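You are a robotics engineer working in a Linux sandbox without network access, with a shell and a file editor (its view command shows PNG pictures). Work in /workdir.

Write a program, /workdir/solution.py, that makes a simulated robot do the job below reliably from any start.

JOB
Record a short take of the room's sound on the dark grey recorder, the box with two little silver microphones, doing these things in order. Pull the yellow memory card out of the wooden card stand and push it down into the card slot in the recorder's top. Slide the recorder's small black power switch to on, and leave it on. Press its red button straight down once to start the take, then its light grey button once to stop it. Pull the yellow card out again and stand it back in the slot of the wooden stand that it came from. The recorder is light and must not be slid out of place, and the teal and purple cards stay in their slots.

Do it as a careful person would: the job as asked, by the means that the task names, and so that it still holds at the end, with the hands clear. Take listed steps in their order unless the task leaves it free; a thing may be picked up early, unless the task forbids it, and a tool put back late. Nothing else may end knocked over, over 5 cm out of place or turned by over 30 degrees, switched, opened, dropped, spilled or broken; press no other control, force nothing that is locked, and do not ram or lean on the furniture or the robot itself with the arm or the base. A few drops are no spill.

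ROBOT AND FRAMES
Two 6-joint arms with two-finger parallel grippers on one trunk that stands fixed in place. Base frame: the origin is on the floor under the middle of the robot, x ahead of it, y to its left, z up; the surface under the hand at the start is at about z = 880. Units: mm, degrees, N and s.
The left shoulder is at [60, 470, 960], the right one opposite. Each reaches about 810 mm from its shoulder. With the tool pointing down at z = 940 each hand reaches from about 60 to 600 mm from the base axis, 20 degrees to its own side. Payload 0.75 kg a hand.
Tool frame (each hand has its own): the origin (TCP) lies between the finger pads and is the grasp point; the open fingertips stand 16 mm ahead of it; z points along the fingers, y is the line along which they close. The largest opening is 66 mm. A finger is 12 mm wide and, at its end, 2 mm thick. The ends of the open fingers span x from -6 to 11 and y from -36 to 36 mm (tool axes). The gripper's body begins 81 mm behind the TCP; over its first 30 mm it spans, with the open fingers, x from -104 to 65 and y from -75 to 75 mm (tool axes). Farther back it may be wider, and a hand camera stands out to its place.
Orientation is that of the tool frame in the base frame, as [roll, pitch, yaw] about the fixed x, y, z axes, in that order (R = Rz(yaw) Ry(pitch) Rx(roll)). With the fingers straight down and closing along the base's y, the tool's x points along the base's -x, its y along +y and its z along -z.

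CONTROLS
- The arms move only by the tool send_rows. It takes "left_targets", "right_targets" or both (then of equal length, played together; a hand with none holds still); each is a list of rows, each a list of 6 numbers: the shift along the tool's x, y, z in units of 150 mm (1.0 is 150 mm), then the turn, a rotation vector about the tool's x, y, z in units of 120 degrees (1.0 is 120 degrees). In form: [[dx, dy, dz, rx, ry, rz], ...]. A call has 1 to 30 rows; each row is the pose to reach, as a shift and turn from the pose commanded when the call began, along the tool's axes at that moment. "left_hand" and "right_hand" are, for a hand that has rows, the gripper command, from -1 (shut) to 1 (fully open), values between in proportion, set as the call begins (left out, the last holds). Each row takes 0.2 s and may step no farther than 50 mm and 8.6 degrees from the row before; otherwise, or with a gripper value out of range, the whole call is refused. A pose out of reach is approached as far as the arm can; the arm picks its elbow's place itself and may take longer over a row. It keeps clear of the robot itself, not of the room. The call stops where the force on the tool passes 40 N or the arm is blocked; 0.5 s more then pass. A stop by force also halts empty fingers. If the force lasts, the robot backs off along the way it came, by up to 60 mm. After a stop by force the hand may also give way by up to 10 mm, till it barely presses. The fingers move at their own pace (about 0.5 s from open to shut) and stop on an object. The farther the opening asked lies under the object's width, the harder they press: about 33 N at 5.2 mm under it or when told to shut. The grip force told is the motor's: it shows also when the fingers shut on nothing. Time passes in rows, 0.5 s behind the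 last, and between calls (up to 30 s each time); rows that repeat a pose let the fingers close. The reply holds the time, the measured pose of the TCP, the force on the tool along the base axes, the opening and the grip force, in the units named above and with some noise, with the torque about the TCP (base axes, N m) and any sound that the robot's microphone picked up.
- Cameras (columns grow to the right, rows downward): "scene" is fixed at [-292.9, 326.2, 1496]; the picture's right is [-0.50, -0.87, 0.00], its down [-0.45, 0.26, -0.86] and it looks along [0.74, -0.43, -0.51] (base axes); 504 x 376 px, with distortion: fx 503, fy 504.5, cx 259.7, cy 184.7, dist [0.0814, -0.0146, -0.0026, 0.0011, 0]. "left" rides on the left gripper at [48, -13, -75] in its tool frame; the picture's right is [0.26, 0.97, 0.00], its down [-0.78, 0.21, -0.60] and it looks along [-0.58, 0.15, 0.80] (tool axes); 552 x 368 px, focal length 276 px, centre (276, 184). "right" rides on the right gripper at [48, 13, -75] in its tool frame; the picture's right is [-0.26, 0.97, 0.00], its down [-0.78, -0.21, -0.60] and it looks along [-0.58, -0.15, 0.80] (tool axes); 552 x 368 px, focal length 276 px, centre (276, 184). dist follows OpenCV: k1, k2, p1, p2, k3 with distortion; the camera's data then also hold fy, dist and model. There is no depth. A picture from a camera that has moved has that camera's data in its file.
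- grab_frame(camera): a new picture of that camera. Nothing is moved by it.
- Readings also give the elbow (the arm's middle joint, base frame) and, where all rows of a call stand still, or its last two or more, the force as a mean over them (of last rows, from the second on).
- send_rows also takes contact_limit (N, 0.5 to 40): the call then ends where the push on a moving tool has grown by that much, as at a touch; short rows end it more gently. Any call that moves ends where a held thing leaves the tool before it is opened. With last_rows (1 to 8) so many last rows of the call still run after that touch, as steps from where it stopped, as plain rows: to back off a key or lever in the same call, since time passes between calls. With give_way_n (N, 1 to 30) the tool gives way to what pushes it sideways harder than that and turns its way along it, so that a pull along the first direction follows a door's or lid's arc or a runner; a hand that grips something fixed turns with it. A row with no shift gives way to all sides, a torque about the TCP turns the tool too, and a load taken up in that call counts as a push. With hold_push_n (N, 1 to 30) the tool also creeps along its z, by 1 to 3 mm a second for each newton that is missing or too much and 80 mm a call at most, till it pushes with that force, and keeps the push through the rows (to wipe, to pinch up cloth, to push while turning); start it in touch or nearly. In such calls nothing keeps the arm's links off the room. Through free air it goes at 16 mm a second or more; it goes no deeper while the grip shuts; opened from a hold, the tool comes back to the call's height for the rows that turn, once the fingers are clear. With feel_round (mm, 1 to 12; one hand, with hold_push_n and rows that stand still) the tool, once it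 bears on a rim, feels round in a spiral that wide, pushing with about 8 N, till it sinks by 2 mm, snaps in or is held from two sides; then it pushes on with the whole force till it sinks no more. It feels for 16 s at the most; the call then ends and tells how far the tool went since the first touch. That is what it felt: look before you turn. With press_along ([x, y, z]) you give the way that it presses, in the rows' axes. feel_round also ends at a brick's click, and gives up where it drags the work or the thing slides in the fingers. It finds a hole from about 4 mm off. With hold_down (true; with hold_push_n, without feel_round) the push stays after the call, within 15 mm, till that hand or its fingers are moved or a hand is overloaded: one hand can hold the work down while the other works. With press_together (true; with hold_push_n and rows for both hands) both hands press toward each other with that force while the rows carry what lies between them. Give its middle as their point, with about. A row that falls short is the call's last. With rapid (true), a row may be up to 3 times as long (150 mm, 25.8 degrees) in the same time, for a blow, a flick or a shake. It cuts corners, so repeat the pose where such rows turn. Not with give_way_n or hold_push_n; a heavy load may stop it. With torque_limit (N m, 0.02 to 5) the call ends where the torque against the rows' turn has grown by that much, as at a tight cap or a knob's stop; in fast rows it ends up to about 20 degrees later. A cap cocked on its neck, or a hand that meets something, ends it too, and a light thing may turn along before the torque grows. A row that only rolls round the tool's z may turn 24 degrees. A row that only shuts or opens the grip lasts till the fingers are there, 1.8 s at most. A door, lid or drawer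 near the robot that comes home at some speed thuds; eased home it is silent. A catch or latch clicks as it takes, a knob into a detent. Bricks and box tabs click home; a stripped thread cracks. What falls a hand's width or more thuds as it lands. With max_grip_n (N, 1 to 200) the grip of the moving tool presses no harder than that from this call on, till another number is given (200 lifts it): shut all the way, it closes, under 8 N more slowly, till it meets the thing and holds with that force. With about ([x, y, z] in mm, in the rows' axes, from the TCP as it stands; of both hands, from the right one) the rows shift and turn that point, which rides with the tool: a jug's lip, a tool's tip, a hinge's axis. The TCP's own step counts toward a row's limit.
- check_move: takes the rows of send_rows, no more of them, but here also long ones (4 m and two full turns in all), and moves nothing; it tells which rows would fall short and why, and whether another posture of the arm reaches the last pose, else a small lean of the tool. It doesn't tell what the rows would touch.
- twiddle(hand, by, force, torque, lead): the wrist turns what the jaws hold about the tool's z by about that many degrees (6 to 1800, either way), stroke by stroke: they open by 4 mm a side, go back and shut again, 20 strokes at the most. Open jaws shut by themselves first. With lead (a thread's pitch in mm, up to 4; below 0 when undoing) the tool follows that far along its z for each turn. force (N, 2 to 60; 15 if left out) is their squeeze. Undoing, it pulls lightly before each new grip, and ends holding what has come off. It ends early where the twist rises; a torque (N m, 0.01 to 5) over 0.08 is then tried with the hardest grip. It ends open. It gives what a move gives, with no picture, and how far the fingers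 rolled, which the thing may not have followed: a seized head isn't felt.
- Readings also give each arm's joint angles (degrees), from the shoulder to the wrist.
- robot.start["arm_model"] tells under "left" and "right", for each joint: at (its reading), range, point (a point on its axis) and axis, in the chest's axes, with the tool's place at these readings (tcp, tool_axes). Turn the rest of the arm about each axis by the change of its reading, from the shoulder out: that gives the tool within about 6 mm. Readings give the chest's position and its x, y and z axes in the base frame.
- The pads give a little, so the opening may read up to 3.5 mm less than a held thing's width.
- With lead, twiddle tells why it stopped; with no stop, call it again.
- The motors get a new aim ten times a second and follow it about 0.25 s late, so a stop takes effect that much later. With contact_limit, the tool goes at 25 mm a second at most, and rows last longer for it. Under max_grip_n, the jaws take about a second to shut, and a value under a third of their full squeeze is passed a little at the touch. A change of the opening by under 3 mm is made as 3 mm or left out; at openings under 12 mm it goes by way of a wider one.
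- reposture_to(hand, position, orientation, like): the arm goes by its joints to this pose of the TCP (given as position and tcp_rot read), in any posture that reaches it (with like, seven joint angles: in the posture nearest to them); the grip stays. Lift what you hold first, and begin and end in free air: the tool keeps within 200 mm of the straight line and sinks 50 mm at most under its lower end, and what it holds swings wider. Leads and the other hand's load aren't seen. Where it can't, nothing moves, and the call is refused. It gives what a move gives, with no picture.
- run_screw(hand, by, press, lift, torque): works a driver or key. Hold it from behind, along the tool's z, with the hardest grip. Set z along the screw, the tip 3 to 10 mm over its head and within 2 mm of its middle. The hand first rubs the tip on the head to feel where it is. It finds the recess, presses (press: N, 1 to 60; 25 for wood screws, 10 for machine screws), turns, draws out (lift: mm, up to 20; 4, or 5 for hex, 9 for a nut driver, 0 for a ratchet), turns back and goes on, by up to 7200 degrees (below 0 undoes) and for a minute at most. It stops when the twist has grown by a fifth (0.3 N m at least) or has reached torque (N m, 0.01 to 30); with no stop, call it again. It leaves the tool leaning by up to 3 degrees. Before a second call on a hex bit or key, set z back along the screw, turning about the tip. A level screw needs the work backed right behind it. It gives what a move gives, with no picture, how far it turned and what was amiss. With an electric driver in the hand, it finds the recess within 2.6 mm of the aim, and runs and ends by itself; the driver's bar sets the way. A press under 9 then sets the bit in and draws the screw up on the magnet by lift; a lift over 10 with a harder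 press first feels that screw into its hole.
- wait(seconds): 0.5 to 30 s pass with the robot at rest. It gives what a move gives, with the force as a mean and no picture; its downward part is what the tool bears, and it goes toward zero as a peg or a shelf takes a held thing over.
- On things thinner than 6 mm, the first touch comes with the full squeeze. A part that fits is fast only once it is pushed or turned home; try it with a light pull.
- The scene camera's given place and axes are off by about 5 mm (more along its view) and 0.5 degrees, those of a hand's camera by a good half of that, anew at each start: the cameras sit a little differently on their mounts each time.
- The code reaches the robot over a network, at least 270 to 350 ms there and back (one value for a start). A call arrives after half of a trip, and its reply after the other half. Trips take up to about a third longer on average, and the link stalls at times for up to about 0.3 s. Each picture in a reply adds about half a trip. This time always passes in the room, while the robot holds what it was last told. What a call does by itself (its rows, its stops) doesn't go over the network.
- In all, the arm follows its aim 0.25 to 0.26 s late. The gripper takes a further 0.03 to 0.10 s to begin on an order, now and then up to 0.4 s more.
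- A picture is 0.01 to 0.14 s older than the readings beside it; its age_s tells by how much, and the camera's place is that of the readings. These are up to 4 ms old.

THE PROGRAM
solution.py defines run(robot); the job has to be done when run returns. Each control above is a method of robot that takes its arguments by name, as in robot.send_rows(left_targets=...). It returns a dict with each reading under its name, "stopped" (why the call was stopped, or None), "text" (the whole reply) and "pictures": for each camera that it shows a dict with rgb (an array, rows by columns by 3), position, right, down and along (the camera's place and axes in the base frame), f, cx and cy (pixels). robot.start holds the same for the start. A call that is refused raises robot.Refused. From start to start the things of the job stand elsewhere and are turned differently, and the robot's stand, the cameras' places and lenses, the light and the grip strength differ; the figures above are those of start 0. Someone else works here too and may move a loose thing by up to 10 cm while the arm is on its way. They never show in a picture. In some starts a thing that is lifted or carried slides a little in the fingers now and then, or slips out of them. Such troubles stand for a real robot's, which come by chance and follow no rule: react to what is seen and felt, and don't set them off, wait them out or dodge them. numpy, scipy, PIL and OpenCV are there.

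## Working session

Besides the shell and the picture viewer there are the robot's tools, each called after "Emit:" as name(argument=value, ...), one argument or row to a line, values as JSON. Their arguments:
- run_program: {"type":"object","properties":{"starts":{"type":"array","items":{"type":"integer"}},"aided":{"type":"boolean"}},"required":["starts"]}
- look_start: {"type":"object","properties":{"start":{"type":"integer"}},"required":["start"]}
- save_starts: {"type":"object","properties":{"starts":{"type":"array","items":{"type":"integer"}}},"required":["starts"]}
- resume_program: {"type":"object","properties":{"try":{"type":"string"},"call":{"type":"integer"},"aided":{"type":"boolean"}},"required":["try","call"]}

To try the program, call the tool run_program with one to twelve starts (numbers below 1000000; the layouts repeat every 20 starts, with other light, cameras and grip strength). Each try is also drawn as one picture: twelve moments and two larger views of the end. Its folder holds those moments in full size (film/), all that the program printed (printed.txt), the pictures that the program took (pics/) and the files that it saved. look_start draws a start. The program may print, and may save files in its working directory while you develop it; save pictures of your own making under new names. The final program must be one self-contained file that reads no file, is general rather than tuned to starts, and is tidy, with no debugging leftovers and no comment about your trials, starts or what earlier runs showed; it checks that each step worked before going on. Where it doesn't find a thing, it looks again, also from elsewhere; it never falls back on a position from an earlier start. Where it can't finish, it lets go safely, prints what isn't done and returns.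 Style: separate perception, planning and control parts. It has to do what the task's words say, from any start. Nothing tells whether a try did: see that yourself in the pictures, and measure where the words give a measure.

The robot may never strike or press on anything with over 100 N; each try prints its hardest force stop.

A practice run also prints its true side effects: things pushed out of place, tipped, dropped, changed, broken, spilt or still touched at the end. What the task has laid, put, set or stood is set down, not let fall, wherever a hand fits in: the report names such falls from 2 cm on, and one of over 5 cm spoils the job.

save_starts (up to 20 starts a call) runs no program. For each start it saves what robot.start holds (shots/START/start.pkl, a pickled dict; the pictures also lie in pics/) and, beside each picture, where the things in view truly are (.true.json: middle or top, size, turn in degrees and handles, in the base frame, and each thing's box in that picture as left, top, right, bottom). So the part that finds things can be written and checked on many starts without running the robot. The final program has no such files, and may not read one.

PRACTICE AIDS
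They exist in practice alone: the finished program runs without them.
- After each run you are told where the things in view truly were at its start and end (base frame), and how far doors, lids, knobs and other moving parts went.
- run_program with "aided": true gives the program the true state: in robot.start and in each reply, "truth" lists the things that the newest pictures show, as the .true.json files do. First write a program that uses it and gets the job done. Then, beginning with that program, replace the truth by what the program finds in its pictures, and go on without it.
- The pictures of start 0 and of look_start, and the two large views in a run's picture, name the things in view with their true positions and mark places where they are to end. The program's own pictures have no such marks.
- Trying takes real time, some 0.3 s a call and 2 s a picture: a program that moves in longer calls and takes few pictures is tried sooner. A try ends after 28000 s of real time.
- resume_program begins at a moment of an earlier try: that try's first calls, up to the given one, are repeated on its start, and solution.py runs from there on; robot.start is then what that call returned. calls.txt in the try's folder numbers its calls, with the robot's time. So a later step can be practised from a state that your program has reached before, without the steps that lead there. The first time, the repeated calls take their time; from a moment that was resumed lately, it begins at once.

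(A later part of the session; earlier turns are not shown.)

```bash
cd /workdir; cat src/b_spot.py src/c_track.py src/d_read.py
```

```text
# ---------------------------------------------------------------------------- perception: colours

def ramp(values, low, high):
    return np.clip((values - low) / (high - low), 0.0, 1.0)


def colour_maps(picture):
    """How much each pixel looks red, wooden, yellow, amber, dark or light grey, from 0 to 1."""
    rgb = cv2.GaussianBlur(picture.rgb, (0, 0), 0.6) + 5.0
    grey = rgb.mean(2)
    low, high = np.percentile(grey[picture.clear > 0], [60, 95])
    neutral = (picture.clear > 0) & (grey >= low) & (grey <= high) & (np.ptp(rgb, axis=2) < 0.35 * grey)
    rgb /= np.median(rgb[neutral], axis=0) if neutral.sum() > 200 else high
    warm, sunny = np.log(rgb[..., 0] / rgb[..., 1]), np.log(rgb[..., 1] / rgb[..., 2])
    body = cv2.medianBlur((np.clip(rgb.mean(2), 0, 2) * 127).astype(np.uint8), 3) / 127.0
    dark = ramp(body, 0.62, 0.45) * ramp(np.hypot(warm, sunny), 0.5, 0.3)
    return {
        "red": ramp(warm, 0.3, 0.55) * ramp(sunny, 0.4, 0.25),
        "wood": ramp(sunny, 0.17, 0.3) * ramp(warm, 0.02, 0.1) * ramp(warm, 0.7, 0.5),
        "yellow": ramp(sunny - 1.5 * warm, 0.35, 0.6) * ramp(warm, -0.3, -0.15),
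        "amber": ramp(sunny, 0.5, 0.7) * ramp(warm, 0.0, 0.1),
        "dark": dark,
        "light": ramp(body, 0.42, 0.62) * ramp(np.hypot(warm, sunny), 0.35, 0.2),
    }


def patch(centre, size, hole=(0.0, 0.0)):
    """A test for lying in a level rectangle, but not in a smaller one about the same centre."""
    def contains(x, y):
        dx, dy = 2 * np.abs(x - centre[0]), 2 * np.abs(y - centre[1])
        return (dx < size[0]) & (dy < size[1]) & ~((dx < hole[0]) & (dy < hole[1]))
    return contains


RECORDER_LOOKS = [("red", 3, patch(RED_BUTTON, (14, 22))), ("dark", 2, patch(RED_BUTTON, (42, 52), (26, 34))),
                  ("light", 2, patch(GREY_BUTTON, (14, 22))), ("dark", 1, patch(GREY_BUTTON, (42, 52), (26, 34))),
                  ("dark", 2, patch((0, -48), (96, 60)))]
STAND_LOOKS = [("wood", 3, patch((0, 0), (40, 130))), ("wood", -1, patch((0, 0), (80, 110), (56, 110))),
               ("wood", -1, patch((0, 0), (40, 170), (40, 146)))]


def spot(picture, pose, looks, height, centre, radius, yaws, cell=3.0):
    """Where on a level plane a pattern of colours shows best: (score up to 1, (x, y, yaw))."""
    maps = colour_maps(picture)
    span = np.arange(-radius - 90, radius + 91, cell)
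    x, y = np.meshgrid(span + centre[0], span + centre[1], indexing="ij")
    pixels = picture.project(pose, np.stack([x, y, np.full_like(x, height)], -1)).astype(np.float32)
    shown = picture.shows(pixels)
    plane = {name: (2 * cv2.remap(maps[name].astype(np.float32), pixels, None, cv2.INTER_LINEAR) - 1) * shown
             for name in {look[0] for look in looks}}
    allowed = np.hypot(x - centre[0], y - centre[1]) <= radius
    near = np.meshgrid(*[np.arange(-32, 33) * cell] * 2, indexing="ij")
    best = (-1.0, None)
    for yaw in yaws:
        cos, sin = np.cos(np.radians(yaw)), np.sin(np.radians(yaw))
        kernels = dict.fromkeys(plane, 0.0)
        for name, weight, contains in looks:
            inside = contains(cos * near[0] + sin * near[1], cos * near[1] - sin * near[0])
            kernels[name] = kernels[name] + weight * inside / inside.sum()
        score = sum(cv2.filter2D(plane[name], -1, kernel, borderType=cv2.BORDER_CONSTANT) for name, kernel in kernels.items())
        score = np.where(allowed, cv2.GaussianBlur(score, (0, 0), 0.7), -np.inf) / sum(abs(look[1]) for look in looks)
        index = np.unravel_index(score.argmax(), score.shape)
        if score[index] > best[0]:
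            best = (float(score[index]), np.array([x[index], y[index], yaw]))
    return best


# ---------------------------------------------------------------------------- perception: tracking

class Thing:
    """A tracked thing: its height, its colours, and where its x, y and yaw lie in the tracker's state."""

    def __init__(self, name, first, height, looks):
        self.name, self.height, self.looks = name, height, looks
        self.own = np.arange(first, first + 3)
        self.indices = np.r_[0:4, self.own]

    def pose(self, table_z, x, y, yaw):
        return upright_frame([x, y, table_z + self.height, yaw])


RECORDER = Thing("recorder", 4, RECORDER_HEIGHT, RECORDER_LOOKS)
STAND = Thing("card stand", 7, STAND_SIZE[2], STAND_LOOKS)


def convinces(fit, edges):
    """Whether most edge points in view fit, also among those that tell x alone and y alone."""
    across = np.abs(edges.outward[:, 0]) > 0.5
    return (fit.fitting.sum() >= max(28, 0.6 * fit.seen.sum())
            and all(fit.fitting[part].sum() >= 0.5 * fit.seen[part].sum() - 2 for part in (across, ~across)))


class Tracker:
    """Keeps the things' places relative to the hand, from the hand camera's pictures.

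    The TCP's position is taken as read. Its true orientation is the read one, turned by a small
    rotation. One Kalman filter estimates that rotation, the table's height and the things' places.
    """

    NEARBY = np.array(list(itertools.product([0], [0], [0], (-4, 0, 4), *[np.arange(-12, 12.1, 1.0)] * 2, np.arange(-6, 6.1, 2.0))))

    def __init__(self, start):
        self.last_reading = tool_reading(start)
        self.given_mount = np.linalg.inv(self.last_reading) @ Picture(start["pictures"]["left"]).pose
        self.mount, self.mount_quality, self.backdrop = self.given_mount, 0.0, None
        self.state = np.r_[np.zeros(3), TABLE_Z, np.zeros(6)]
        self.covariance = np.diag(np.r_[4.0, 4.0, 4.0, 8.0, np.full(6, 50.0)] ** 2)
        self.empty_slot, self.fixed = None, set()

    def true_pose(self, reading, error=None):
        return frame(turn(self.state[:3] if error is None else error) @ reading[:3, :3], reading[:3, 3])

    def reading_for(self, pose):
        return self.true_pose(pose, -self.state[:3])

    def pose(self, thing):
        return thing.pose(*self.state[thing.indices[3:]])

    def view(self, thing, picture):
        """The camera's pose in a thing's frame."""
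        return np.linalg.inv(self.pose(thing)) @ self.true_pose(picture.reading) @ self.mount

    def calibrate(self, data):
        """Finds the camera's true place on the hand from the outline of the open fingers."""
        self.backdrop = data["rgb"] if self.backdrop is None else np.maximum(self.backdrop, data["rgb"])
        picture, edges = Picture({**data, "rgb": self.backdrop}), finger_edges(FULL_OPENING)

        def mount_of(x):
            return frame(turn(x[3:]) @ self.given_mount[:3, :3], self.given_mount[:3, 3] + x[:3])

        spread = np.diag([20, 20, 20, 0.4, 0.4, 0.4]) ** 2
        starts = itertools.product((-5, 0, 5), (-2, 2), (-6, 0, 6), [0], [0], [0])
        fits = [fit_edges(picture, edges, mount_of, np.zeros(6), spread, (12, 6, 3, 2), s, least=6.0) for s in starts]
        best = max(fits, key=lambda fit: fit.fitting.sum())
        if best.fitting.sum() / best.seen.sum() > self.mount_quality:
            self.mount, self.mount_quality = mount_of(best.state), best.fitting.sum() / best.seen.sum()

    def take(self, data, reading, opening):
        """Prepares a new hand picture, and lets the estimates age with the way travelled."""
        if opening > FULL_OPENING - 0.5 and self.mount_quality < 0.92:
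            self.calibrate(data)
        picture = Picture(data)
        picture.reading = reading
        for body in finger_bodies(opening):
            picture.hide(self.mount, body)
        step = np.linalg.inv(self.last_reading) @ reading
        way = np.linalg.norm(step[:3, 3]) + 3 * np.linalg.norm(turn_vector(step[:3, :3]))
        self.covariance += np.diag(np.r_[[0.1 + 0.003 * way] * 3, 0.0, [0.3 + 0.004 * way, 0.3 + 0.004 * way, 0.2] * 2] ** 2)
        for together in ([3], [4, 7], [5, 8]):
            self.covariance[np.ix_(together, together)] += (0.4 + 0.012 * way) ** 2
        self.last_reading = reading
        return picture

    def doubt(self, thing, shift=2.0, yaw=1.0):
        """Allows for a thing having been nudged."""
        self.covariance[thing.own, thing.own] += np.square([shift, shift, yaw])

    def place(self, thing, place):
        """Starts afresh from a rough place (x, y, yaw)."""
        self.state[thing.own] = place
        self.covariance[thing.own, :] = self.covariance[:, thing.own] = 0.0
        self.doubt(thing, 20.0, 10.0)
        self.fixed.discard(thing)

    def glimpse(self, thing, picture, pose, centre, radius):
        """The score and the rough place of what looks most like a thing, near a place."""
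        return spot(picture, pose, thing.looks, self.pose(thing)[2, 3], centre, radius, range(-90, 91, 10))

    def relocate(self, thing, picture):
        """Seeks a thing all over a hand picture; tells whether something like it shows."""
        camera = self.true_pose(picture.reading) @ self.mount
        score, place = self.glimpse(thing, picture, camera, camera[:2, 3], 200.0)
        self.last_score = score
        if score > 0.3:
            self.place(thing, place)
        return score > 0.3

    def refine(self, thing, picture, widely=True):
        """Fits a thing at its expected place, or else within a centimetre; tells whether it was there."""
        def camera_pose_of(x):
            return np.linalg.inv(thing.pose(*x[3:])) @ self.true_pose(picture.reading, x[:3]) @ self.mount

        def fits_from(start):
            prior, covariance = self.state[thing.indices], self.covariance[block]
            fit = fit_edges(picture, edges, camera_pose_of, prior, covariance, (8, 5, 3, 2), start)
            self.quality = (int(fit.fitting.sum()), int(fit.seen.sum()))
            if not convinces(fit, edges):
                return False
            self.state += self.covariance[:, thing.indices] @ np.linalg.solve(covariance, fit.state - prior)
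            weight = np.linalg.inv(self.covariance)
            weight[block] += fit.information
            self.covariance = np.linalg.inv(weight)
            if min(fit.information[4, 4], fit.information[5, 5]) > 5.0:
                self.fixed.add(thing)
            return True

        edges = recorder_edges() if thing is RECORDER else stand_edges(self.view(STAND, picture)[:3, 3], self.empty_slot)
        block = np.ix_(thing.indices, thing.indices)
        if thing in self.fixed and fits_from(self.state[thing.indices]):
            return True
        if not widely:
            return False
        self.doubt(thing, 4.0, 2.0)
        starts = list(likely_starts(picture, edges, camera_pose_of, self.state[thing.indices], self.NEARBY))
        return any(fits_from(start) for start in starts)


# ---------------------------------------------------------------------------- perception: card, switch, display

def grid(centre, first, second, size, cell):
    """Points that cover a rectangle spanned by two axes."""
    along_first, along_second = (np.arange(-length / 2, length / 2 + cell / 2, cell) for length in size)
    return centre + along_first[:, None, None] * np.eye(3)[first] + along_second[None, :, None] * np.eye(3)[second]


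def colour_share(picture, view, colour, points):
    """How much of a colour shows at some points; what is hidden counts as none."""
    pixels = picture.project(view, points)
    values = map_coordinates(colour_maps(picture)[colour], [pixels[..., 1], pixels[..., 0]], order=1)
    return float((values * picture.shows(pixels)).mean())


def yellow_share(picture, view, slot):
    """How yellow it is where the label of a card standing in a slot would be."""
    return colour_share(picture, view, "yellow", grid(slot + [-1.0, 0.0, 9.0], 1, 2, (14.0, 10.0), 1.0))


def switch_travel(picture, view):
    """How far the white stripe on the power switch stands from off; None if it doesn't show."""
    cell, margin = 0.2, 4.0
    pixels = picture.project(view, grid(SWITCH_OFF + [SWITCH_TRAVEL / 2, 0, 0], 0, 1, (SWITCH_TRAVEL + 2 * margin, 6.0), cell))
    profile = np.median(picture.sample(GREY, pixels), axis=1)
    ridge = gaussian_filter1d(profile, 3.0) - gaussian_filter1d(profile, 12.0)
    peak = ridge.argmax()
    return peak * cell - margin if picture.shows(pixels[peak]).all() and ridge[peak] > 15.0 else None


def display_image(picture, view):
    """The display's brightness, seen squarely; NaN where it is hidden."""
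    pixels = picture.project(view, grid(DISPLAY, 0, 1, np.subtract(DISPLAY_SIZE, 6.0), 0.5))
    return np.where(picture.shows(pixels), cv2.GaussianBlur(picture.sample(RED, pixels), (0, 0), 1.5), np.nan)


def display_is_lit(picture, view):
    return colour_share(picture, view, "amber", grid(DISPLAY, 0, 1, np.subtract(DISPLAY_SIZE, 6.0), 2.0)) > 0.15


def likeness(first, second):
    """The correlation of two display images."""
    shown = np.isfinite(first + second)
    if shown.mean() < 0.5:
        raise Setback("the display is hidden")
    return float(np.corrcoef(first[shown], second[shown])[0, 1])


class HeldCard:
    """The card's pose in the tool frame. Between the pads it can only slide and roll in its own plane."""

    def __init__(self, pose):
        self.pose = pose.copy()
        self.pose[1, 3] = 0.0

    @property
    def foot(self):
        return self.pose[:3, 3]

    @property
    def lean(self):
        """The tool's lean at which the card stands upright."""
        return float(np.degrees(np.arctan2(self.pose[0, 2], -self.pose[2, 2])))

    def unmasked(self, data, mount):
        """A picture in which the fingers are masked, but not the card's end in the gap between them."""
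        picture = Picture(data)
        for body in finger_bodies(CARD_SIZE[0] - 1.0):
            picture.hide(mount, body, margin=2)
        end = picture.project(mount, apply(self.pose, [0.0, CARD_SIZE[1] / 2, CARD_SIZE[2]]))
        cv2.ellipse(picture.clear, np.round(end).astype(int).tolist(), (4, 20), 10, 0, 360, 1, -1)
        return picture

    def measure(self, data, mount):
        """Fits the card's outline against a plain background; tells whether that worked."""
        picture = self.unmasked(data, mount)
        pivot = apply(np.linalg.inv(self.pose), FINGERTIP - [0, 0, 4]) * [0, 1, 1]

        def pose_of(x):
            rotation = turn([x[3], 0.0, 0.0])
            return self.pose @ frame(rotation, x[:3] + pivot - rotation @ pivot)

        def view_of(x):
            return np.linalg.inv(pose_of(x)) @ mount

        def fit_from(state):
            for reaches in ((6, 4), (3, 2)):
                edges = card_edges(view_of(state)[:3, 3])
                fit = fit_edges(picture, edges, view_of, np.zeros(4), np.diag([0.4, 6, 5, 15]) ** 2, reaches, state, least=4.0)
                state = fit.state
            ends = np.abs(edges.along[:, 0]) > 0.5
            return fit.fitting.sum() / max(fit.seen.sum(), 20) + 0.1 * fit.fitting[ends].sum(), fit

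        starts = [(0, 0, 0, 0), *itertools.product([0], (-5, -2.5, 0, 2.5, 5), (-5, 0), (-20, -10, 0, 10, 20))]
        best_score, best = 0.0, None
        for start in starts:
            score, fit = fit_from(np.array(start, float))
            if score > best_score + 0.05:
                best_score, best = score, fit
            if best_score > 1.4:
                break
        self.quality = (round(best_score, 2), None if best is None else best.state)
        if best_score < 0.95:
            return False
        self.pose = pose_of(best.state)
        return True

    def is_unmoved(self, data, mount):
        """Whether the ends of the card's top still show where they did."""
        view = np.linalg.inv(self.pose) @ mount
        edges = card_edges(view[:3, 3])
        search = EdgeSearch(self.unmasked(data, mount), view, edges, 1.5)
        ends = (np.abs(edges.along[:, 0]) > 0.5) & search.visible
        return not ends.any() or search.peaks()[1][ends].mean() >= 0.5
```

```bash
cd /workdir; cat src/e_plan.py src/f_arm.py src/g_hand.py
```

```text
# ---------------------------------------------------------------------------- planning

WAIST, SHOULDER, ELBOW, FOREARM, WRIST, ROLL = range(6)
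MOST_LEAN, EASY_BEND = 35.0, 38.0


class ArmModel:
    """The left arm's kinematics. Of the seven joint readings, six belong to moving joints."""

    MOVING = [0, 1, 3, 4, 5, 6]

    def __init__(self, start):
        model = start["arm_model"]["left"]
        chest = frame(nearest_rotation(start["chest axes"]), start["chest position"])
        self.zero = np.array(model["at"])[self.MOVING]
        self.limits = np.array(model["range"])[self.MOVING].T
        self.pivots = apply(chest, model["point"])[self.MOVING]
        self.axes = unit(np.array(model["axis"])[self.MOVING]) @ chest[:3, :3].T
        self.tool = chest @ frame(nearest_rotation(model["tool_axes"]), model["tcp"])

    def forward(self, joints, point=(0.0, 0.0, 0.0)):
        """The tool's pose, and the Jacobian (mm and degrees per degree) of a point of the tool."""
        carried, axes, pivots = np.eye(4), [], []
        for axis, pivot, rotation in zip(self.axes, self.pivots, turn(self.axes * (joints - self.zero)[:, None])):
            axes.append(carried[:3, :3] @ axis)
            pivots.append(apply(carried, pivot))
            carried = carried @ frame(rotation, pivot - rotation @ pivot)
        pose = carried @ self.tool
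        return pose, np.vstack([np.radians(np.cross(axes, apply(pose, point) - pivots)).T, np.transpose(axes)])

    def solve(self, target, joints):
        """The joint angles for a pose, found from nearby ones; None if it is out of reach."""
        joints = np.array(joints, float)
        for _ in range(60):
            pose, jacobian = self.forward(joints)
            error = np.r_[target[:3, 3] - pose[:3, 3], turn_vector(target[:3, :3] @ pose[:3, :3].T)]
            if np.abs(error).max() < 1e-3:
                return joints if np.all((joints > self.limits[0] + 2) & (joints < self.limits[1] - 2)) else None
            step = np.linalg.lstsq(jacobian, error, rcond=None)[0]
            joints += step * min(1.0, 10.0 / np.abs(step).max())
        return None


def hand_over(point, lean, tool_point=FINGERTIP, tilt=0.0):
    """The tool's pose in a thing's frame, with a point of the tool at a point of the thing.

    The fingers close along the thing's x and point down. They lean by `lean` so that the wrist is
    on the thing's left, which brings it nearer to the shoulder, and by `tilt` towards its front.
    """
    rotation = turn([0, -tilt, 0]) @ np.array([[0.0, -1, 0], [-1, 0, 0], [0, 0, -1]]) @ turn([0, lean, 0])
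    return frame(rotation, point - rotation @ tool_point)


def least_lean(model, joints, reading_at, least):
    """The least lean at which the arm reaches a pose with the elbow well bent."""
    for lean in np.arange(least, MOST_LEAN, 2.0):
        solution = model.solve(reading_at(lean), joints)
        if solution is not None and solution[ELBOW] > EASY_BEND + 4.0:
            return lean
    return MOST_LEAN


def joint_path(model, joints, poses):
    """The joint angles along some poses, bridging those out of reach on the way; None if the last one is."""
    known = {0: joints}
    for index, pose in enumerate(poses, 1):
        solution = model.solve(pose, known[max(known)])
        if solution is not None:
            known[index] = solution
    if len(poses) not in known:
        return None
    return np.transpose([np.interp(np.arange(len(poses)) + 1, list(known), angles) for angles in zip(*known.values())])


def straight_path(start, end, step, turn_step=5.0):
    """Poses along the straight way from one pose to another, without the first."""
    shift, rotation = end[:3, 3] - start[:3, 3], turn_vector(end[:3, :3] @ start[:3, :3].T)
    count = int(max(np.linalg.norm(shift) / step, np.linalg.norm(rotation) / turn_step)) + 1
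    return [frame(turn(rotation * k) @ start[:3, :3], start[:3, 3] + shift * k) for k in np.arange(1, count + 1) / count]


# ---------------------------------------------------------------------------- control

class Arm:
    """Drives the left arm so that its readings, not its commands, arrive.

    A joint only follows once its aim leads it by the friction's worth (`PLAY`) beyond the sag
    under its load (`offset`). The aim is kept in joint angles, and both are added to it.
    """

    PLAY = np.array([0.12, 1.05, 0.3, 0.08, 0.1, 0.08])

    def __init__(self, robot):
        self.robot, self.model, self.clicks = robot, ArmModel(robot.start), 0
        self.read(robot.start)
        self.aim, self.offset, self.waist_direction = self.joints.copy(), np.zeros(6), 1

    def read(self, reply):
        self.reply, self.reading, self.opening = reply, tool_reading(reply), reply["left_opening"]
        self.clicks += str(reply.get("heard")).count("click")
        told = np.array(reply["left_joint angles"])[ArmModel.MOVING]
        exact = self.model.solve(self.reading, told)
        self.joints = told if exact is None else exact

    def send(self, aims, opening=None, **options):
        """Plays a list of joint aims."""
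        if opening is not None:
            options["left_hand"] = 2 * opening / FULL_OPENING - 1
        for first in range(0, len(aims), 30):
            back = np.linalg.inv(self.model.forward(self.aim)[0])
            steps = [back @ self.model.forward(aim)[0] for aim in aims[first:first + 30]]
            rows = [[*(step[:3, 3] / 150.0), *(turn_vector(step[:3, :3]) / 120.0)] for step in steps]
            self.read(self.robot.send_rows(left_targets=np.array(rows).tolist(), **options))
            self.aim = np.array(aims[first:first + 30][-1])
            if self.reply["stopped"]:
                self.aim = self.joints + self.offset
                raise Setback(f"the arm was stopped ({self.reply['stopped']})")

    def learn_offset(self, before, direction):
        moved = np.abs(self.joints - before) > 0.15
        sliding = moved & (np.abs(direction) > 0.9)
        slack = self.aim - self.joints - self.offset
        explained = np.where(sliding, np.sign(direction) * self.PLAY, np.clip(slack, -1.2 * self.PLAY, 1.2 * self.PLAY))
        self.offset += np.clip(slack - explained, -1.0, 1.0)

    def bend(self, reading):
        """How far the elbow is bent at a pose; 0 if that is out of reach."""
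        joints = self.model.solve(reading, self.joints)
        return 0.0 if joints is None else joints[ELBOW]

    def move(self, reading, step=20.0, opening=None):
        """Goes straight through free air till the tool reads about so."""
        before = self.joints
        path = joint_path(self.model, before, straight_path(self.reading, reading, step))
        if path is None:
            raise Setback("a pose is out of the arm's reach")
        direction, aims = np.clip((self.aim - before - self.offset) / self.PLAY, -1, 1), []
        for joints, following in zip([before, *path], path):
            direction = np.clip(direction + (following - joints) / 0.04, -1, 1)
            if not aims:
                aims.append(joints + self.offset + 0.9 * direction * self.PLAY)
            aims.append(following + self.offset + direction * self.PLAY)
        self.send(aims + aims[-1:] * (3 if path[-1][ELBOW] < 55.0 else 0), opening)
        self.learn_offset(before, direction)
        self.waist_direction = 1 if direction[WAIST] > 0 else -1

    def shift(self, shift, rows=1):
        """Shifts the aim a little without turning it."""
        change = np.linalg.solve(self.model.forward(self.joints)[1], [*shift, 0, 0, 0])
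        self.send([self.aim + change * (row + 1) / rows for row in range(rows)])

    def steer(self, error, drop):
        """One step down that also works against a level error.

        The outward part is kept so small that shoulder and elbow don't reverse. The waist sticks
        and jumps, so it is left alone while it is near enough.
        """
        lever = self.model.forward(self.joints)[1][:3, WAIST]
        sideways = unit(lever)
        outward = np.cross(sideways, UP)
        swing = np.clip(0.7 * error @ sideways, -0.9, 0.9) * (abs(error @ sideways) > 0.5)
        if swing * self.waist_direction < 0:
            self.waist_direction *= -1
            swing += self.waist_direction * 1.5 * self.PLAY[WAIST] * np.linalg.norm(lever)
        self.shift(swing * sideways + np.clip(0.5 * error @ outward, -0.7, 0.7) * outward - drop * UP)

    def grip(self, opening, rows=3, force=200):
        self.send([self.aim] * rows, opening, max_grip_n=force)


class Hand:
    """Moves the hand by sight, relative to the recorder and the stand."""

    # Viewpoints as (fingertip in the thing's frame, tilt): open fingers frame the thing, shut ones stand beside it.
    OPEN_VIEWS = {RECORDER: ([-5.0, 0.0, 70.0], 0.0), STAND: ([-25.0, 15.0, 60.0], 25.0)}
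    SHUT_VIEWS = {RECORDER: ([-85.0, 60.0, 70.0], 0.0), STAND: ([-50.0, 55.0, 60.0], 0.0)}
    DETOURS = [(0, 0), (-60, 0), (-20, 80), (-20, -70), (40, 0), (-80, 70), (-80, -70)]
    SAFE_HEIGHT, DROP = 40.0, 1.2

    def __init__(self, robot):
        self.robot, self.arm, self.tracker = robot, Arm(robot), Tracker(robot.start)
        self.home, self.card, self.frame_data = self.arm.reading, None, robot.start["pictures"]["left"]
        self.tracker.take(self.frame_data, self.arm.reading, self.arm.opening)

    # ---- looking

    def picture(self):
        self.frame_data = self.robot.grab_frame(camera="left")["pictures"]["left"]
        picture = self.tracker.take(self.frame_data, self.arm.reading, self.arm.opening)
        if self.card is not None:
            picture.hide(self.tracker.mount, apply(self.card.pose, card_corners()))
        return picture

    def sees(self, thing, picture, widely=True):
        """Brings a thing's place up to date, with the help of the other thing if that shows too."""
        self.tracker.refine(STAND if thing is RECORDER else RECORDER, picture, widely=False)
        return self.tracker.refine(thing, picture, widely)

    def look(self, thing):
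        """Returns a new picture that shows a thing, and the camera's pose in its frame."""
        picture = self.picture()
        if not self.sees(thing, picture):
            raise Setback(f"the {thing.name} isn't where it was")
        return picture, self.tracker.view(thing, picture)

    def glance(self, thing):
        """Like look, for when the fingers may hide too much."""
        self.sees(thing, self.picture(), widely=False)

    def guess(self, thing):
        """Takes a thing's rough place from the scene camera; tells whether something like it shows."""
        picture = Picture(self.robot.grab_frame(camera="scene")["pictures"]["scene"])
        score, place = self.tracker.glimpse(thing, picture, picture.pose, (400.0, 150.0), 400.0)
        if score > 0.25:
            self.tracker.place(thing, place)
        return score > 0.25

    def view(self, thing, anchor, detour=(0, 0)):
        """Goes to where the hand camera has a good view of a thing that stands at a pose."""
        point, tilt = (self.OPEN_VIEWS if self.card is None else self.SHUT_VIEWS)[thing]
        point = np.add(point, [*detour, 0.0])
        self.go_over(anchor, point, self.lean_for(anchor, point, 25.0), tilt=tilt, most_tilt=35.0,
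                     opening=FULL_OPENING if self.card is None else None)

    def seek(self, thing):
        """Looks for a thing around its supposed place; returns what look does, or None."""
        supposed = self.tracker.pose(thing)
        for detour in self.DETOURS:
            anchor = supposed
            for _ in range(3):
                try:
                    self.view(thing, anchor, detour)
                except Setback:
                    break
                picture = self.picture()
                if not any(detour) and thing in self.tracker.fixed and self.sees(thing, picture):
                    return picture, self.tracker.view(thing, picture)
                if not self.tracker.relocate(thing, picture):
                    break
                self.tracker.refine(thing, picture)
                anchor, detour = self.tracker.pose(thing), (0, 0)
        return None

    def find(self, thing):
        """Seeks a thing; failing that, asks the scene camera with the arm out of its way, and seeks again."""
        sight = self.seek(thing)
        if sight is None:
            self.go_home()
            sight = self.guess(thing) and self.seek(thing)
        if not sight:
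            raise Failure(f"the {thing.name} can't be found")
        return sight

    # ---- moving

    def where(self, thing, tool_point=FINGERTIP):
        return apply(np.linalg.inv(self.tracker.pose(thing)) @ self.tracker.true_pose(self.arm.reading), tool_point)

    def lean_for(self, anchor, point, least):
        return least_lean(self.arm.model, self.arm.joints, lambda lean: self.tracker.reading_for(anchor @ hand_over(point, lean)), least)

    def go_over(self, anchor, point, lean, tool_point=FINGERTIP, tilt=0.0, most_tilt=4.0, **options):
        """Goes to a point of a frame, tilted a little more if the arm is too short otherwise."""
        for tilt in np.arange(tilt, most_tilt + 1.0, 2.0):
            reading = self.tracker.reading_for(anchor @ hand_over(np.asarray(point, float), lean, tool_point, tilt))
            if self.arm.bend(reading) > EASY_BEND:
                break
        self.arm.move(reading, **options)

    def go(self, thing, point, lean, tool_point=FINGERTIP, **options):
        self.go_over(self.tracker.pose(thing), point, lean, tool_point, **options)

    def steer(self, thing, point, tool_point=FINGERTIP, drop=0.0):
        self.arm.steer(self.tracker.pose(thing)[:3, :3] @ (point - self.where(thing, tool_point)), drop)

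    def lower(self, thing, point, tool_point=FINGERTIP, give=6.0):
        """Steps straight down to a point, or till the aim has gone `give` beyond something in the way.

        Returns where the tool's point has got to, and how far the aim is beyond it.
        """
        here, lead = self.where(thing, tool_point), 0.0
        while here[2] > point[2] + self.DROP / 2 and lead <= give:
            self.steer(thing, point, tool_point, self.DROP)
            height, here = here[2], self.where(thing, tool_point)
            lead = max(0.0, lead + self.DROP - (height - here[2]))
        return here, lead

    def lift(self, height, step=6.0):
        self.arm.move(frame(np.eye(3), UP * height) @ self.arm.reading, step)

    def rise(self):
        """Goes straight up till the fingers and the card are above everything on the table."""
        tip = FINGERTIP if self.card is None else self.card.foot
        missing = self.SAFE_HEIGHT - self.where(RECORDER, tip)[2]
        for height in np.arange(missing, 3.0, -8.0):
            if self.arm.bend(frame(np.eye(3), UP * height) @ self.arm.reading) > 25.0:
                return self.lift(height)

    def go_home(self):
        self.rise()
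        point = np.array(self.OPEN_VIEWS[RECORDER][0]) + [-20.0, 40.0, 0.0]
        self.go(RECORDER, point, self.lean_for(self.tracker.pose(RECORDER), point, 15.0), most_tilt=35.0)
        self.arm.move(self.home)
```

```bash
cd /workdir; cat src/h_job.py src/z_dev.py
```

```text
# ---------------------------------------------------------------------------- the job

class Job:
    """The steps of the job. Each checks its own result and may be run again after a setback."""

    TRIES = 6
    PINCH = np.array([0.0, 2.0, 8.0])
    CARD_OPENING = 23.0
    PLAIN_SPOTS = [(-45.0, 45.0, 42.0), (-12.0, 20.0, 30.0), (40.0, 45.0, 42.0)]
    SLOT_SEARCH = [(0, 0), (0, 0), (0, 1), (0, -1), (1, 0), (-1, 0)]

    def __init__(self, robot):
        self.hand = Hand(robot)
        self.arm, self.tracker = self.hand.arm, self.hand.tracker
        self.stand_slot, self.idle_display, self.misses = None, None, 0

    def steps(self):
        return [("finding the recorder and the yellow card", self.survey),
                ("putting the yellow card into the recorder", self.load_card),
                ("switching the recorder on", lambda: self.attempt(RECORDER, self.switch_on)),
                ("starting the take", lambda: self.attempt(RECORDER, self.press, RED_BUTTON, True)),
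                ("stopping the take", lambda: self.attempt(RECORDER, self.press, GREY_BUTTON, False)),
                ("standing the yellow card back in its slot", self.return_card)]

    def attempt(self, thing, step, *arguments):
        """Runs a step at a thing; after a setback the hand rises, finds the thing anew and tries again."""
        for tries in range(1, self.TRIES + 1):
            try:
                return step(*arguments)
            except Setback as setback:
                if tries == self.TRIES:
                    raise
                print(f"Trying again: {setback}.")
                self.check_grip()
                self.hand.rise()
                self.tracker.doubt(thing)
                self.hand.find(thing)

    # ---- finding things

    def survey(self):
        for thing in (RECORDER, STAND):
            if not self.hand.guess(thing):
                self.tracker.place(thing, [*self.tracker.pose(RECORDER)[:2, 3], 0.0] if thing is STAND else [*self.hand.home[:2, 3], 0.0])
        self.hand.find(RECORDER)
        self.stand_slot = self.attempt(STAND, self.yellow_slot)

    def yellow_slot(self):
        picture, view = self.hand.find(STAND)
        shares = [yellow_share(picture, view, slot) for slot in STAND_SLOTS]
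        self.shares = shares
        if max(shares) < 0.3:
            raise Setback("no yellow card shows in the stand")
        return STAND_SLOTS[int(np.argmax(shares))]

    # ---- the card

    def load_card(self):
        self.attempt(STAND, self.pull_card, STAND, self.stand_slot)
        self.attempt(RECORDER, self.push_card, RECORDER, RECORDER_SLOT)

    def return_card(self):
        self.attempt(RECORDER, self.pull_card, RECORDER, RECORDER_SLOT)
        self.attempt(STAND, self.push_card, STAND, self.stand_slot)

    def card_lean(self):
        """One lean that serves both slots, since the card keeps its angle in the fingers."""
        places = ((STAND, self.stand_slot), (RECORDER, RECORDER_SLOT))
        return max(self.hand.lean_for(self.tracker.pose(thing), slot + UP * 35, 25.0) for thing, slot in places)

    def check_grip(self):
        if self.hand.card is not None and self.arm.opening < 0.3:
            self.hand.card = None
            raise Failure("the card has slipped out of the fingers")

    def pull_card(self, thing, slot):
        hand, lean = self.hand, self.card_lean()
        if hand.card is not None:
            return
        hand.go(thing, slot + [0, 2, 48], lean, most_tilt=12.0, opening=FULL_OPENING)
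        hand.look(thing)
        hand.go(thing, slot + [0, 2, 28], lean, opening=self.CARD_OPENING)
        hand.look(thing)
        hand.lower(thing, slot + self.PINCH + UP * 6)
        hand.glance(thing)
        if np.any(np.abs(hand.lower(thing, slot + self.PINCH)[0] - slot - self.PINCH) > [1.6, 2.5, 3.0]):
            raise Setback("the fingers didn't get round the card")
        standing = self.tracker.pose(thing) @ frame(np.eye(3), slot - UP * SLOT_DEPTH)
        card = HeldCard(np.linalg.inv(self.tracker.true_pose(self.arm.reading)) @ standing)
        self.arm.grip(0.0, rows=4)
        if not 0.3 < self.arm.opening < CARD_SIZE[0] + 1.5:
            self.arm.grip(self.CARD_OPENING)
            raise Setback("the fingers didn't shut on the card")
        hand.card, self.misses = card, 0
        hand.lift(22.0, step=4.0)
        self.tracker.doubt(thing)
        self.check_grip()
        if thing is STAND:
            self.tracker.empty_slot = slot
        hand.rise()

    def measure_card(self):
        """Holds the card over a plain place by the stand, and sees how it sits in the fingers."""
        hand = self.hand
        for spot_by_stand in self.PLAIN_SPOTS:
            lean = max(min(hand.card.lean, MOST_LEAN), hand.lean_for(self.tracker.pose(STAND), np.array(spot_by_stand) + UP * 20, 10.0))
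            hand.go(STAND, spot_by_stand, lean, hand.card.foot, most_tilt=20.0)
            hand.glance(STAND)
            self.check_grip()
            if hand.card.measure(hand.frame_data, self.tracker.mount):
                return
        raise Setback("the card doesn't show clearly between the fingers")

    def push_card(self, thing, slot):
        hand = self.hand
        if hand.card is not None:
            self.measure_card()
            self.insert_card(thing, slot)
        hand.go(thing, slot + [-25, 0, 55], hand.lean_for(self.tracker.pose(thing), slot + UP * 20, 25.0),
                tilt=25.0, most_tilt=35.0, opening=FULL_OPENING)
        self.share = yellow_share(*hand.look(thing), slot)
        if self.share < 0.3:
            raise Setback(f"the yellow card doesn't show in the {thing.name}'s slot")

    def enter_slot(self, thing, slot):
        """Steers the card's foot through the slot's mouth; a pass that drifts off is begun anew."""
        hand, foot = self.hand, self.hand.card.foot
        lean = float(np.clip(hand.card.lean, 5.0, MOST_LEAN))
        for leeway in (0.7, 0.8, 0.9, np.inf):
            hand.go(thing, slot + UP * 30, lean, foot, most_tilt=8.0)
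            hand.look(thing)
            hand.go(thing, slot + UP * 18, lean, foot, step=5.0)
            hand.look(thing)
            hand.lower(thing, slot + UP * 7, foot)
            hand.glance(thing)
            if not hand.card.is_unmoved(hand.frame_data, self.tracker.mount):
                print("card moved?")
            if np.abs(hand.lower(thing, slot + UP * 2.2, foot)[0] - slot)[:2].max() < leeway:
                break
        return hand.lower(thing, slot - UP * 5, foot, give=3.5)[0][2] < -3.5

    def insert_card(self, thing, slot):
        hand, foot = self.hand, self.hand.card.foot
        aim = slot + [*self.SLOT_SEARCH[self.misses % len(self.SLOT_SEARCH)], 0.0]
        if not self.enter_slot(thing, aim):
            self.misses += 1
            raise Setback(f"the card met the rim of the {thing.name}'s slot")
        here, lead = hand.lower(thing, slot - UP * (SLOT_DEPTH + 10), foot)
        if here[2] > -SLOT_DEPTH + 4:
            raise Setback(f"the card sticks in the {thing.name}'s slot")
        self.arm.shift(UP * lead)
        hand.card = None
        self.arm.grip(self.CARD_OPENING)
        hand.lift(35.0)
        self.tracker.doubt(thing)
        if thing is STAND:
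            self.tracker.empty_slot = None

    # ---- the recorder's controls

    def control_lean(self, point):
        return self.hand.lean_for(self.tracker.pose(RECORDER), point + UP * 45, 15.0)

    def switch_on(self):
        """Pinches the switch with the fingers centred just beyond on: the front finger slides it there."""
        hand, on = self.hand, SWITCH_OFF + [SWITCH_TRAVEL + 1.2, 0.0, 0.0]
        lean = self.control_lean(on)
        hand.go(RECORDER, on + UP * 35, lean, opening=FULL_OPENING)
        travel = switch_travel(*hand.look(RECORDER))
        if travel is None or travel < SWITCH_TRAVEL - 1.0:
            hand.go(RECORDER, on + UP * 14, lean, step=5.0, opening=46.0)
            hand.look(RECORDER)
            if hand.lower(RECORDER, on - UP * 4)[0][2] > SWITCH_OFF[2] - 2:
                raise Setback("the fingers are blocked above the switch")
            for opening in (30.0, 20.0, 13.0, 8.0):
                self.arm.grip(opening, rows=4, force=8)
            self.arm.grip(30.0)
            hand.lift(35.0)
            self.tracker.doubt(RECORDER)
            travel = switch_travel(*hand.look(RECORDER))
        self.travel = travel
        if travel is None or travel < SWITCH_TRAVEL - 1.5:
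            raise Setback("the switch hasn't reached on")

    def read_display(self, button):
        """Looks at the display from above a button."""
        self.hand.go(RECORDER, button + [20, 15, 55], self.control_lean(button), opening=FULL_OPENING)
        sight = self.hand.look(RECORDER)
        if not display_is_lit(*sight):
            raise Setback("the display is dark")
        return display_image(*sight)

    def is_recording(self, button):
        image = self.read_display(button)
        if self.idle_display is None:
            self.idle_display = image
        self.like = likeness(image, self.idle_display)
        return self.like < 0.55

    def press(self, button, to_record):
        """Presses a button once with the shut fingers, unless the display shows that it has been done."""
        hand, lean = self.hand, self.control_lean(button)
        if self.is_recording(button) == to_record:
            return
        hand.go(RECORDER, button + UP * 12, lean, FINGERTIP_CORNER, step=10.0, opening=0.0)
        hand.glance(RECORDER)
        hand.lower(RECORDER, button + UP * 3, FINGERTIP_CORNER, give=5.0)
        clicks = self.arm.clicks
        for depth in (9.0, 4.0, 4.0):
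            self.arm.shift(-UP * depth, rows=2)
            if self.arm.clicks > clicks:
                break
        hand.lift(22.0)
        if self.is_recording(GREY_BUTTON) != to_record:
            raise Setback("the display doesn't show that the button was pressed")

    # ---- ending

    def withdraw(self):
        """Leaves the hand empty and clear; a card that is still held is set down on the table."""
        hand = self.hand
        if hand.card is not None:
            hand.rise()
            spot_on_table = np.array([-45.0, 0.0, -STAND_SIZE[2]])
            lean = hand.lean_for(self.tracker.pose(STAND), spot_on_table + UP * 60, 15.0)
            hand.go(STAND, spot_on_table + UP * 60, lean, hand.card.foot, most_tilt=20.0)
            hand.go(STAND, spot_on_table + UP * 12, lean, hand.card.foot, most_tilt=20.0, step=6.0)
            hand.lower(STAND, spot_on_table - UP * 5, hand.card.foot, give=3.0)
            hand.card = None
        if self.arm.opening < self.CARD_OPENING:
            self.arm.grip(self.CARD_OPENING)
        hand.go_home()


def run(robot):
    job = Job(robot)
    steps = job.steps()
    try:
        while steps:
            steps[0][1]()
            steps.pop(0)
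        print("The take is recorded and the yellow card is back in the stand.")
    except (Failure, robot.Refused) as failure:
        print(f"Stopped because {failure}. Not done: {'; '.join(name for name, _ in steps)}.")
    try:
        job.withdraw()
    except (Failure, robot.Refused) as failure:
        print(f"The hand couldn't withdraw: {failure}.")


# ---- dev
import pickle as _pk
class _Log:
    def __init__(s,r): s._r=r; s.start=r.start; s.calls=[]; s.notes=[]
    def __getattr__(s,n):
        f=getattr(s._r,n)
        def g(**k):
            r=f(**k); s.calls.append((n,k,{a:b for a,b in r.items() if a not in('pictures',)},{c:{a:b for a,b in p.items()} for c,p in r.get('pictures',{}).items()})); return r
        return g
_run=run
def note(*a): LOG.notes.append((len(LOG.calls),)+a)
def _wrap(cls,name,after):
    f=getattr(cls,name)
    def g(s,*a,**k):
        r=f(s,*a,**k);after(s,r,*a,**k);return r
    setattr(cls,name,g)
def _r(x,n=1): return np.round(x,n).tolist() if x is not None else None
_wrap(Tracker,'refine',lambda s,r,th,P,*a,**k:(note('look',s.state.copy(),s.mount.copy(),P.reading.copy(),HAND.arm.opening,th is STAND,r,s.empty_slot,None if HAND.card is None else HAND.card.pose.copy()),note('t','refine',th.name[:4],('other' if k else 'main'),r,getattr(s,'quality',0),_r(s.state))))
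_wrap(Tracker,'relocate',lambda s,r,th,P:note('t','relocate',th.name[:4],_r(s.last_score,2),_r(s.state[th.own])))
_wrap(Tracker,'calibrate',lambda s,r,d:note('t','calib',_r(s.mount_quality,2),_r(s.mount[:3,3])))
_wrap(Hand,'guess',lambda s,r,th:note('t','guess',r,_r(s.tracker.state[th.own])))
_wrap(Hand,'lower',lambda s,r,th,p,*a,**k:note('t','lower',_r(r[0]-[p[0],p[1],0]),_r(r[1])))
_wrap(HeldCard,'measure',lambda s,r,*a:note('t','card',r,s.quality[0],_r(s.quality[1]),_r(s.foot),_r(s.lean)))
_wrap(HeldCard,'is_unmoved',lambda s,r,*a:note('t','unmoved',bool(r)))
_wrap(Arm,'move',lambda s,r,t,*a,**k:note('t','move',_r(s.reading[:3,3]-t[:3,3]),_r(s.offset),_r(s.joints[2])))
def _wf(name):
    f=globals()[name]
    def g(*a):
        r=f(*a);note('t',name,_r(r,2));return r
    globals()[name]=g
for _n in ('yellow_share','switch_travel','likeness'): _wf(_n)
def _set(s,r,*a): globals()['HAND']=s
_wrap(Hand,'__init__',_set)
_print=print
def print(*a): note('t','PRINT',*a);_print(len(LOG.calls),*a)
def run(robot):
    global LOG
    L=LOG=_Log(robot); L.Refused=robot.Refused
    np.set_printoptions(precision=1,suppress=True,linewidth=170)
    try: _run(L)
    finally: _pk.dump((robot.start,L.calls,L.notes),open('log.pkl','wb'))
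```

```bash
cd /workdir; cat tools/tr.sh; ls runs | tail -8; tools/tr.sh 016_start2 . 0-40 | cut -c1-200 | head -70; cat tools/trace.py tools/path.py tools/cardpic.py
```

```text
#!/bin/bash
python tools/trace.py "$1" "$2" ${3:-0-99999} | sed 's/\[[-0-9. ]\{45,\}\]//; s/refine //; s/\[//g; s/\]/;/g; s/PRINT Trying again/!!/' | tr '\n' '|' | sed 's/|==/\n==/g'; echo
015_start1
015_start2
015_start3
015_start7
016_start2
016_start4
016_start5
016_start7
== runs/016_start2 25 50.7|0 calib 0.87 45.9 -14.6 -72.8;|1 guess True 303.0 170.0 0.0;|2 guess True 279.0 -4.0 0.0;|3 move 0.2 0.7 -4.4; -0.1 -0.5 -0.1 0.5 -0.0 -0.1; 112.3|4 calib 0.93 45.9 -14.6 -7
import sys,pickle,glob,re
# trace.py RUNGLOB [regex] [from-to]
pat=sys.argv[2] if len(sys.argv)>2 else '.';lo,hi=map(int,sys.argv[3].split('-')) if len(sys.argv)>3 else (0,99999)
for d in sorted(glob.glob('runs/'+sys.argv[1]+'*')):
    if not glob.glob(d+'/log.pkl'): continue
    s,c,n=pickle.load(open(d+'/log.pkl','rb'));print('==',d,len(c),[x[2]['clock'] for x in c if 'clock' in x[2]][-1])
    L=[(x[0],' '.join(str(a) for a in x[2:])) for x in n if x[1]=='t']
    L+=[(i+1,'%s %s'%(k.upper(),x[2][k])) for i,x in enumerate(c) for k in('heard','stopped') if x[2].get(k)]
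    for i,t in sorted(L,key=lambda a:a[0]):
        if re.search(pat,t) and lo<=i<=hi: print(i,t.replace(', ',' '))
exec(open('tools/dv.py').read())
s,c,n=loadrun(sys.argv[1]);M=ArmModel(s)
for rng in sys.argv[2:]:
    lo,hi=map(int,rng.split('-'));p0=None;last=None
    for i in range(lo,hi+1):
        k,r=c[i-1][1],c[i-1][2]
        if c[i-1][0]!='send_rows': print(i,'pic');continue
        T=tool_reading(r);p=apply(T,[0,0,28]);j=M.solve(T,np.array(r['left_joint angles'])[M.MOVING])
        if p0 is None: p0=p;last=j;lp=p
        row=np.array(k['left_targets'][-1]);cmd=T[:3,:3]@row[:3]*150
        print(i,'cmd %5.1f %5.1f %5.1f'%tuple(cmd),'| d %5.1f %5.1f %5.1f'%tuple(p-lp),'| at %5.1f %5.1f %5.1f'%tuple(p-p0),'| dj',' '.join('%5.2f'%a for a in j-last),'F',r['left_wrist_force'][2]);last=j;lp=p
# cardpic.py cols run:call,call ...   (overlay of the held card after measure)
exec(open('tools/dv.py').read())
ims=[]
for a in sys.argv[2:]:
    r,cs=a.split(':');run=loadrun(r);s,c,n=run
    for call in map(int,cs.split(',')):
        nt=[x for x in n if x[1]=='look' and x[0]>call and x[9] is not None][0];H=HeldCard(nt[9]);H.pose=nt[9]
        data=c[call-1][3]['left'];P=H.unmasked(data,nt[3]);v=np.linalg.inv(H.pose)@nt[3];u=P.project(nt[3],[3,0,16]).astype(int)
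        im=overlay(P,[(v,card_edges(v[:3,3]))],(u[0]-35,u[1]-50,u[0]+30,u[1]+65),4.5);cv2.putText(im,str(call),(4,16),0,.55,(0,255,255),2);ims.append(im)
        T=[t for t in c[call-1][2].get('truth',[]) if t['name']=='memory card'][:1]
        L=[x for x in n if x[1]=='look' and x[0]==call][-1];R=turn(L[2][:3])@L[4][:3,:3]@H.pose[:3,:3]
        print(r,call,[(t['centre'],t['tilt'],t['yaw']) for t in T],'est up',np.degrees(R[:2,2]),'mount',nt[3][:3,3])
save(ims,int(sys.argv[1]))
```

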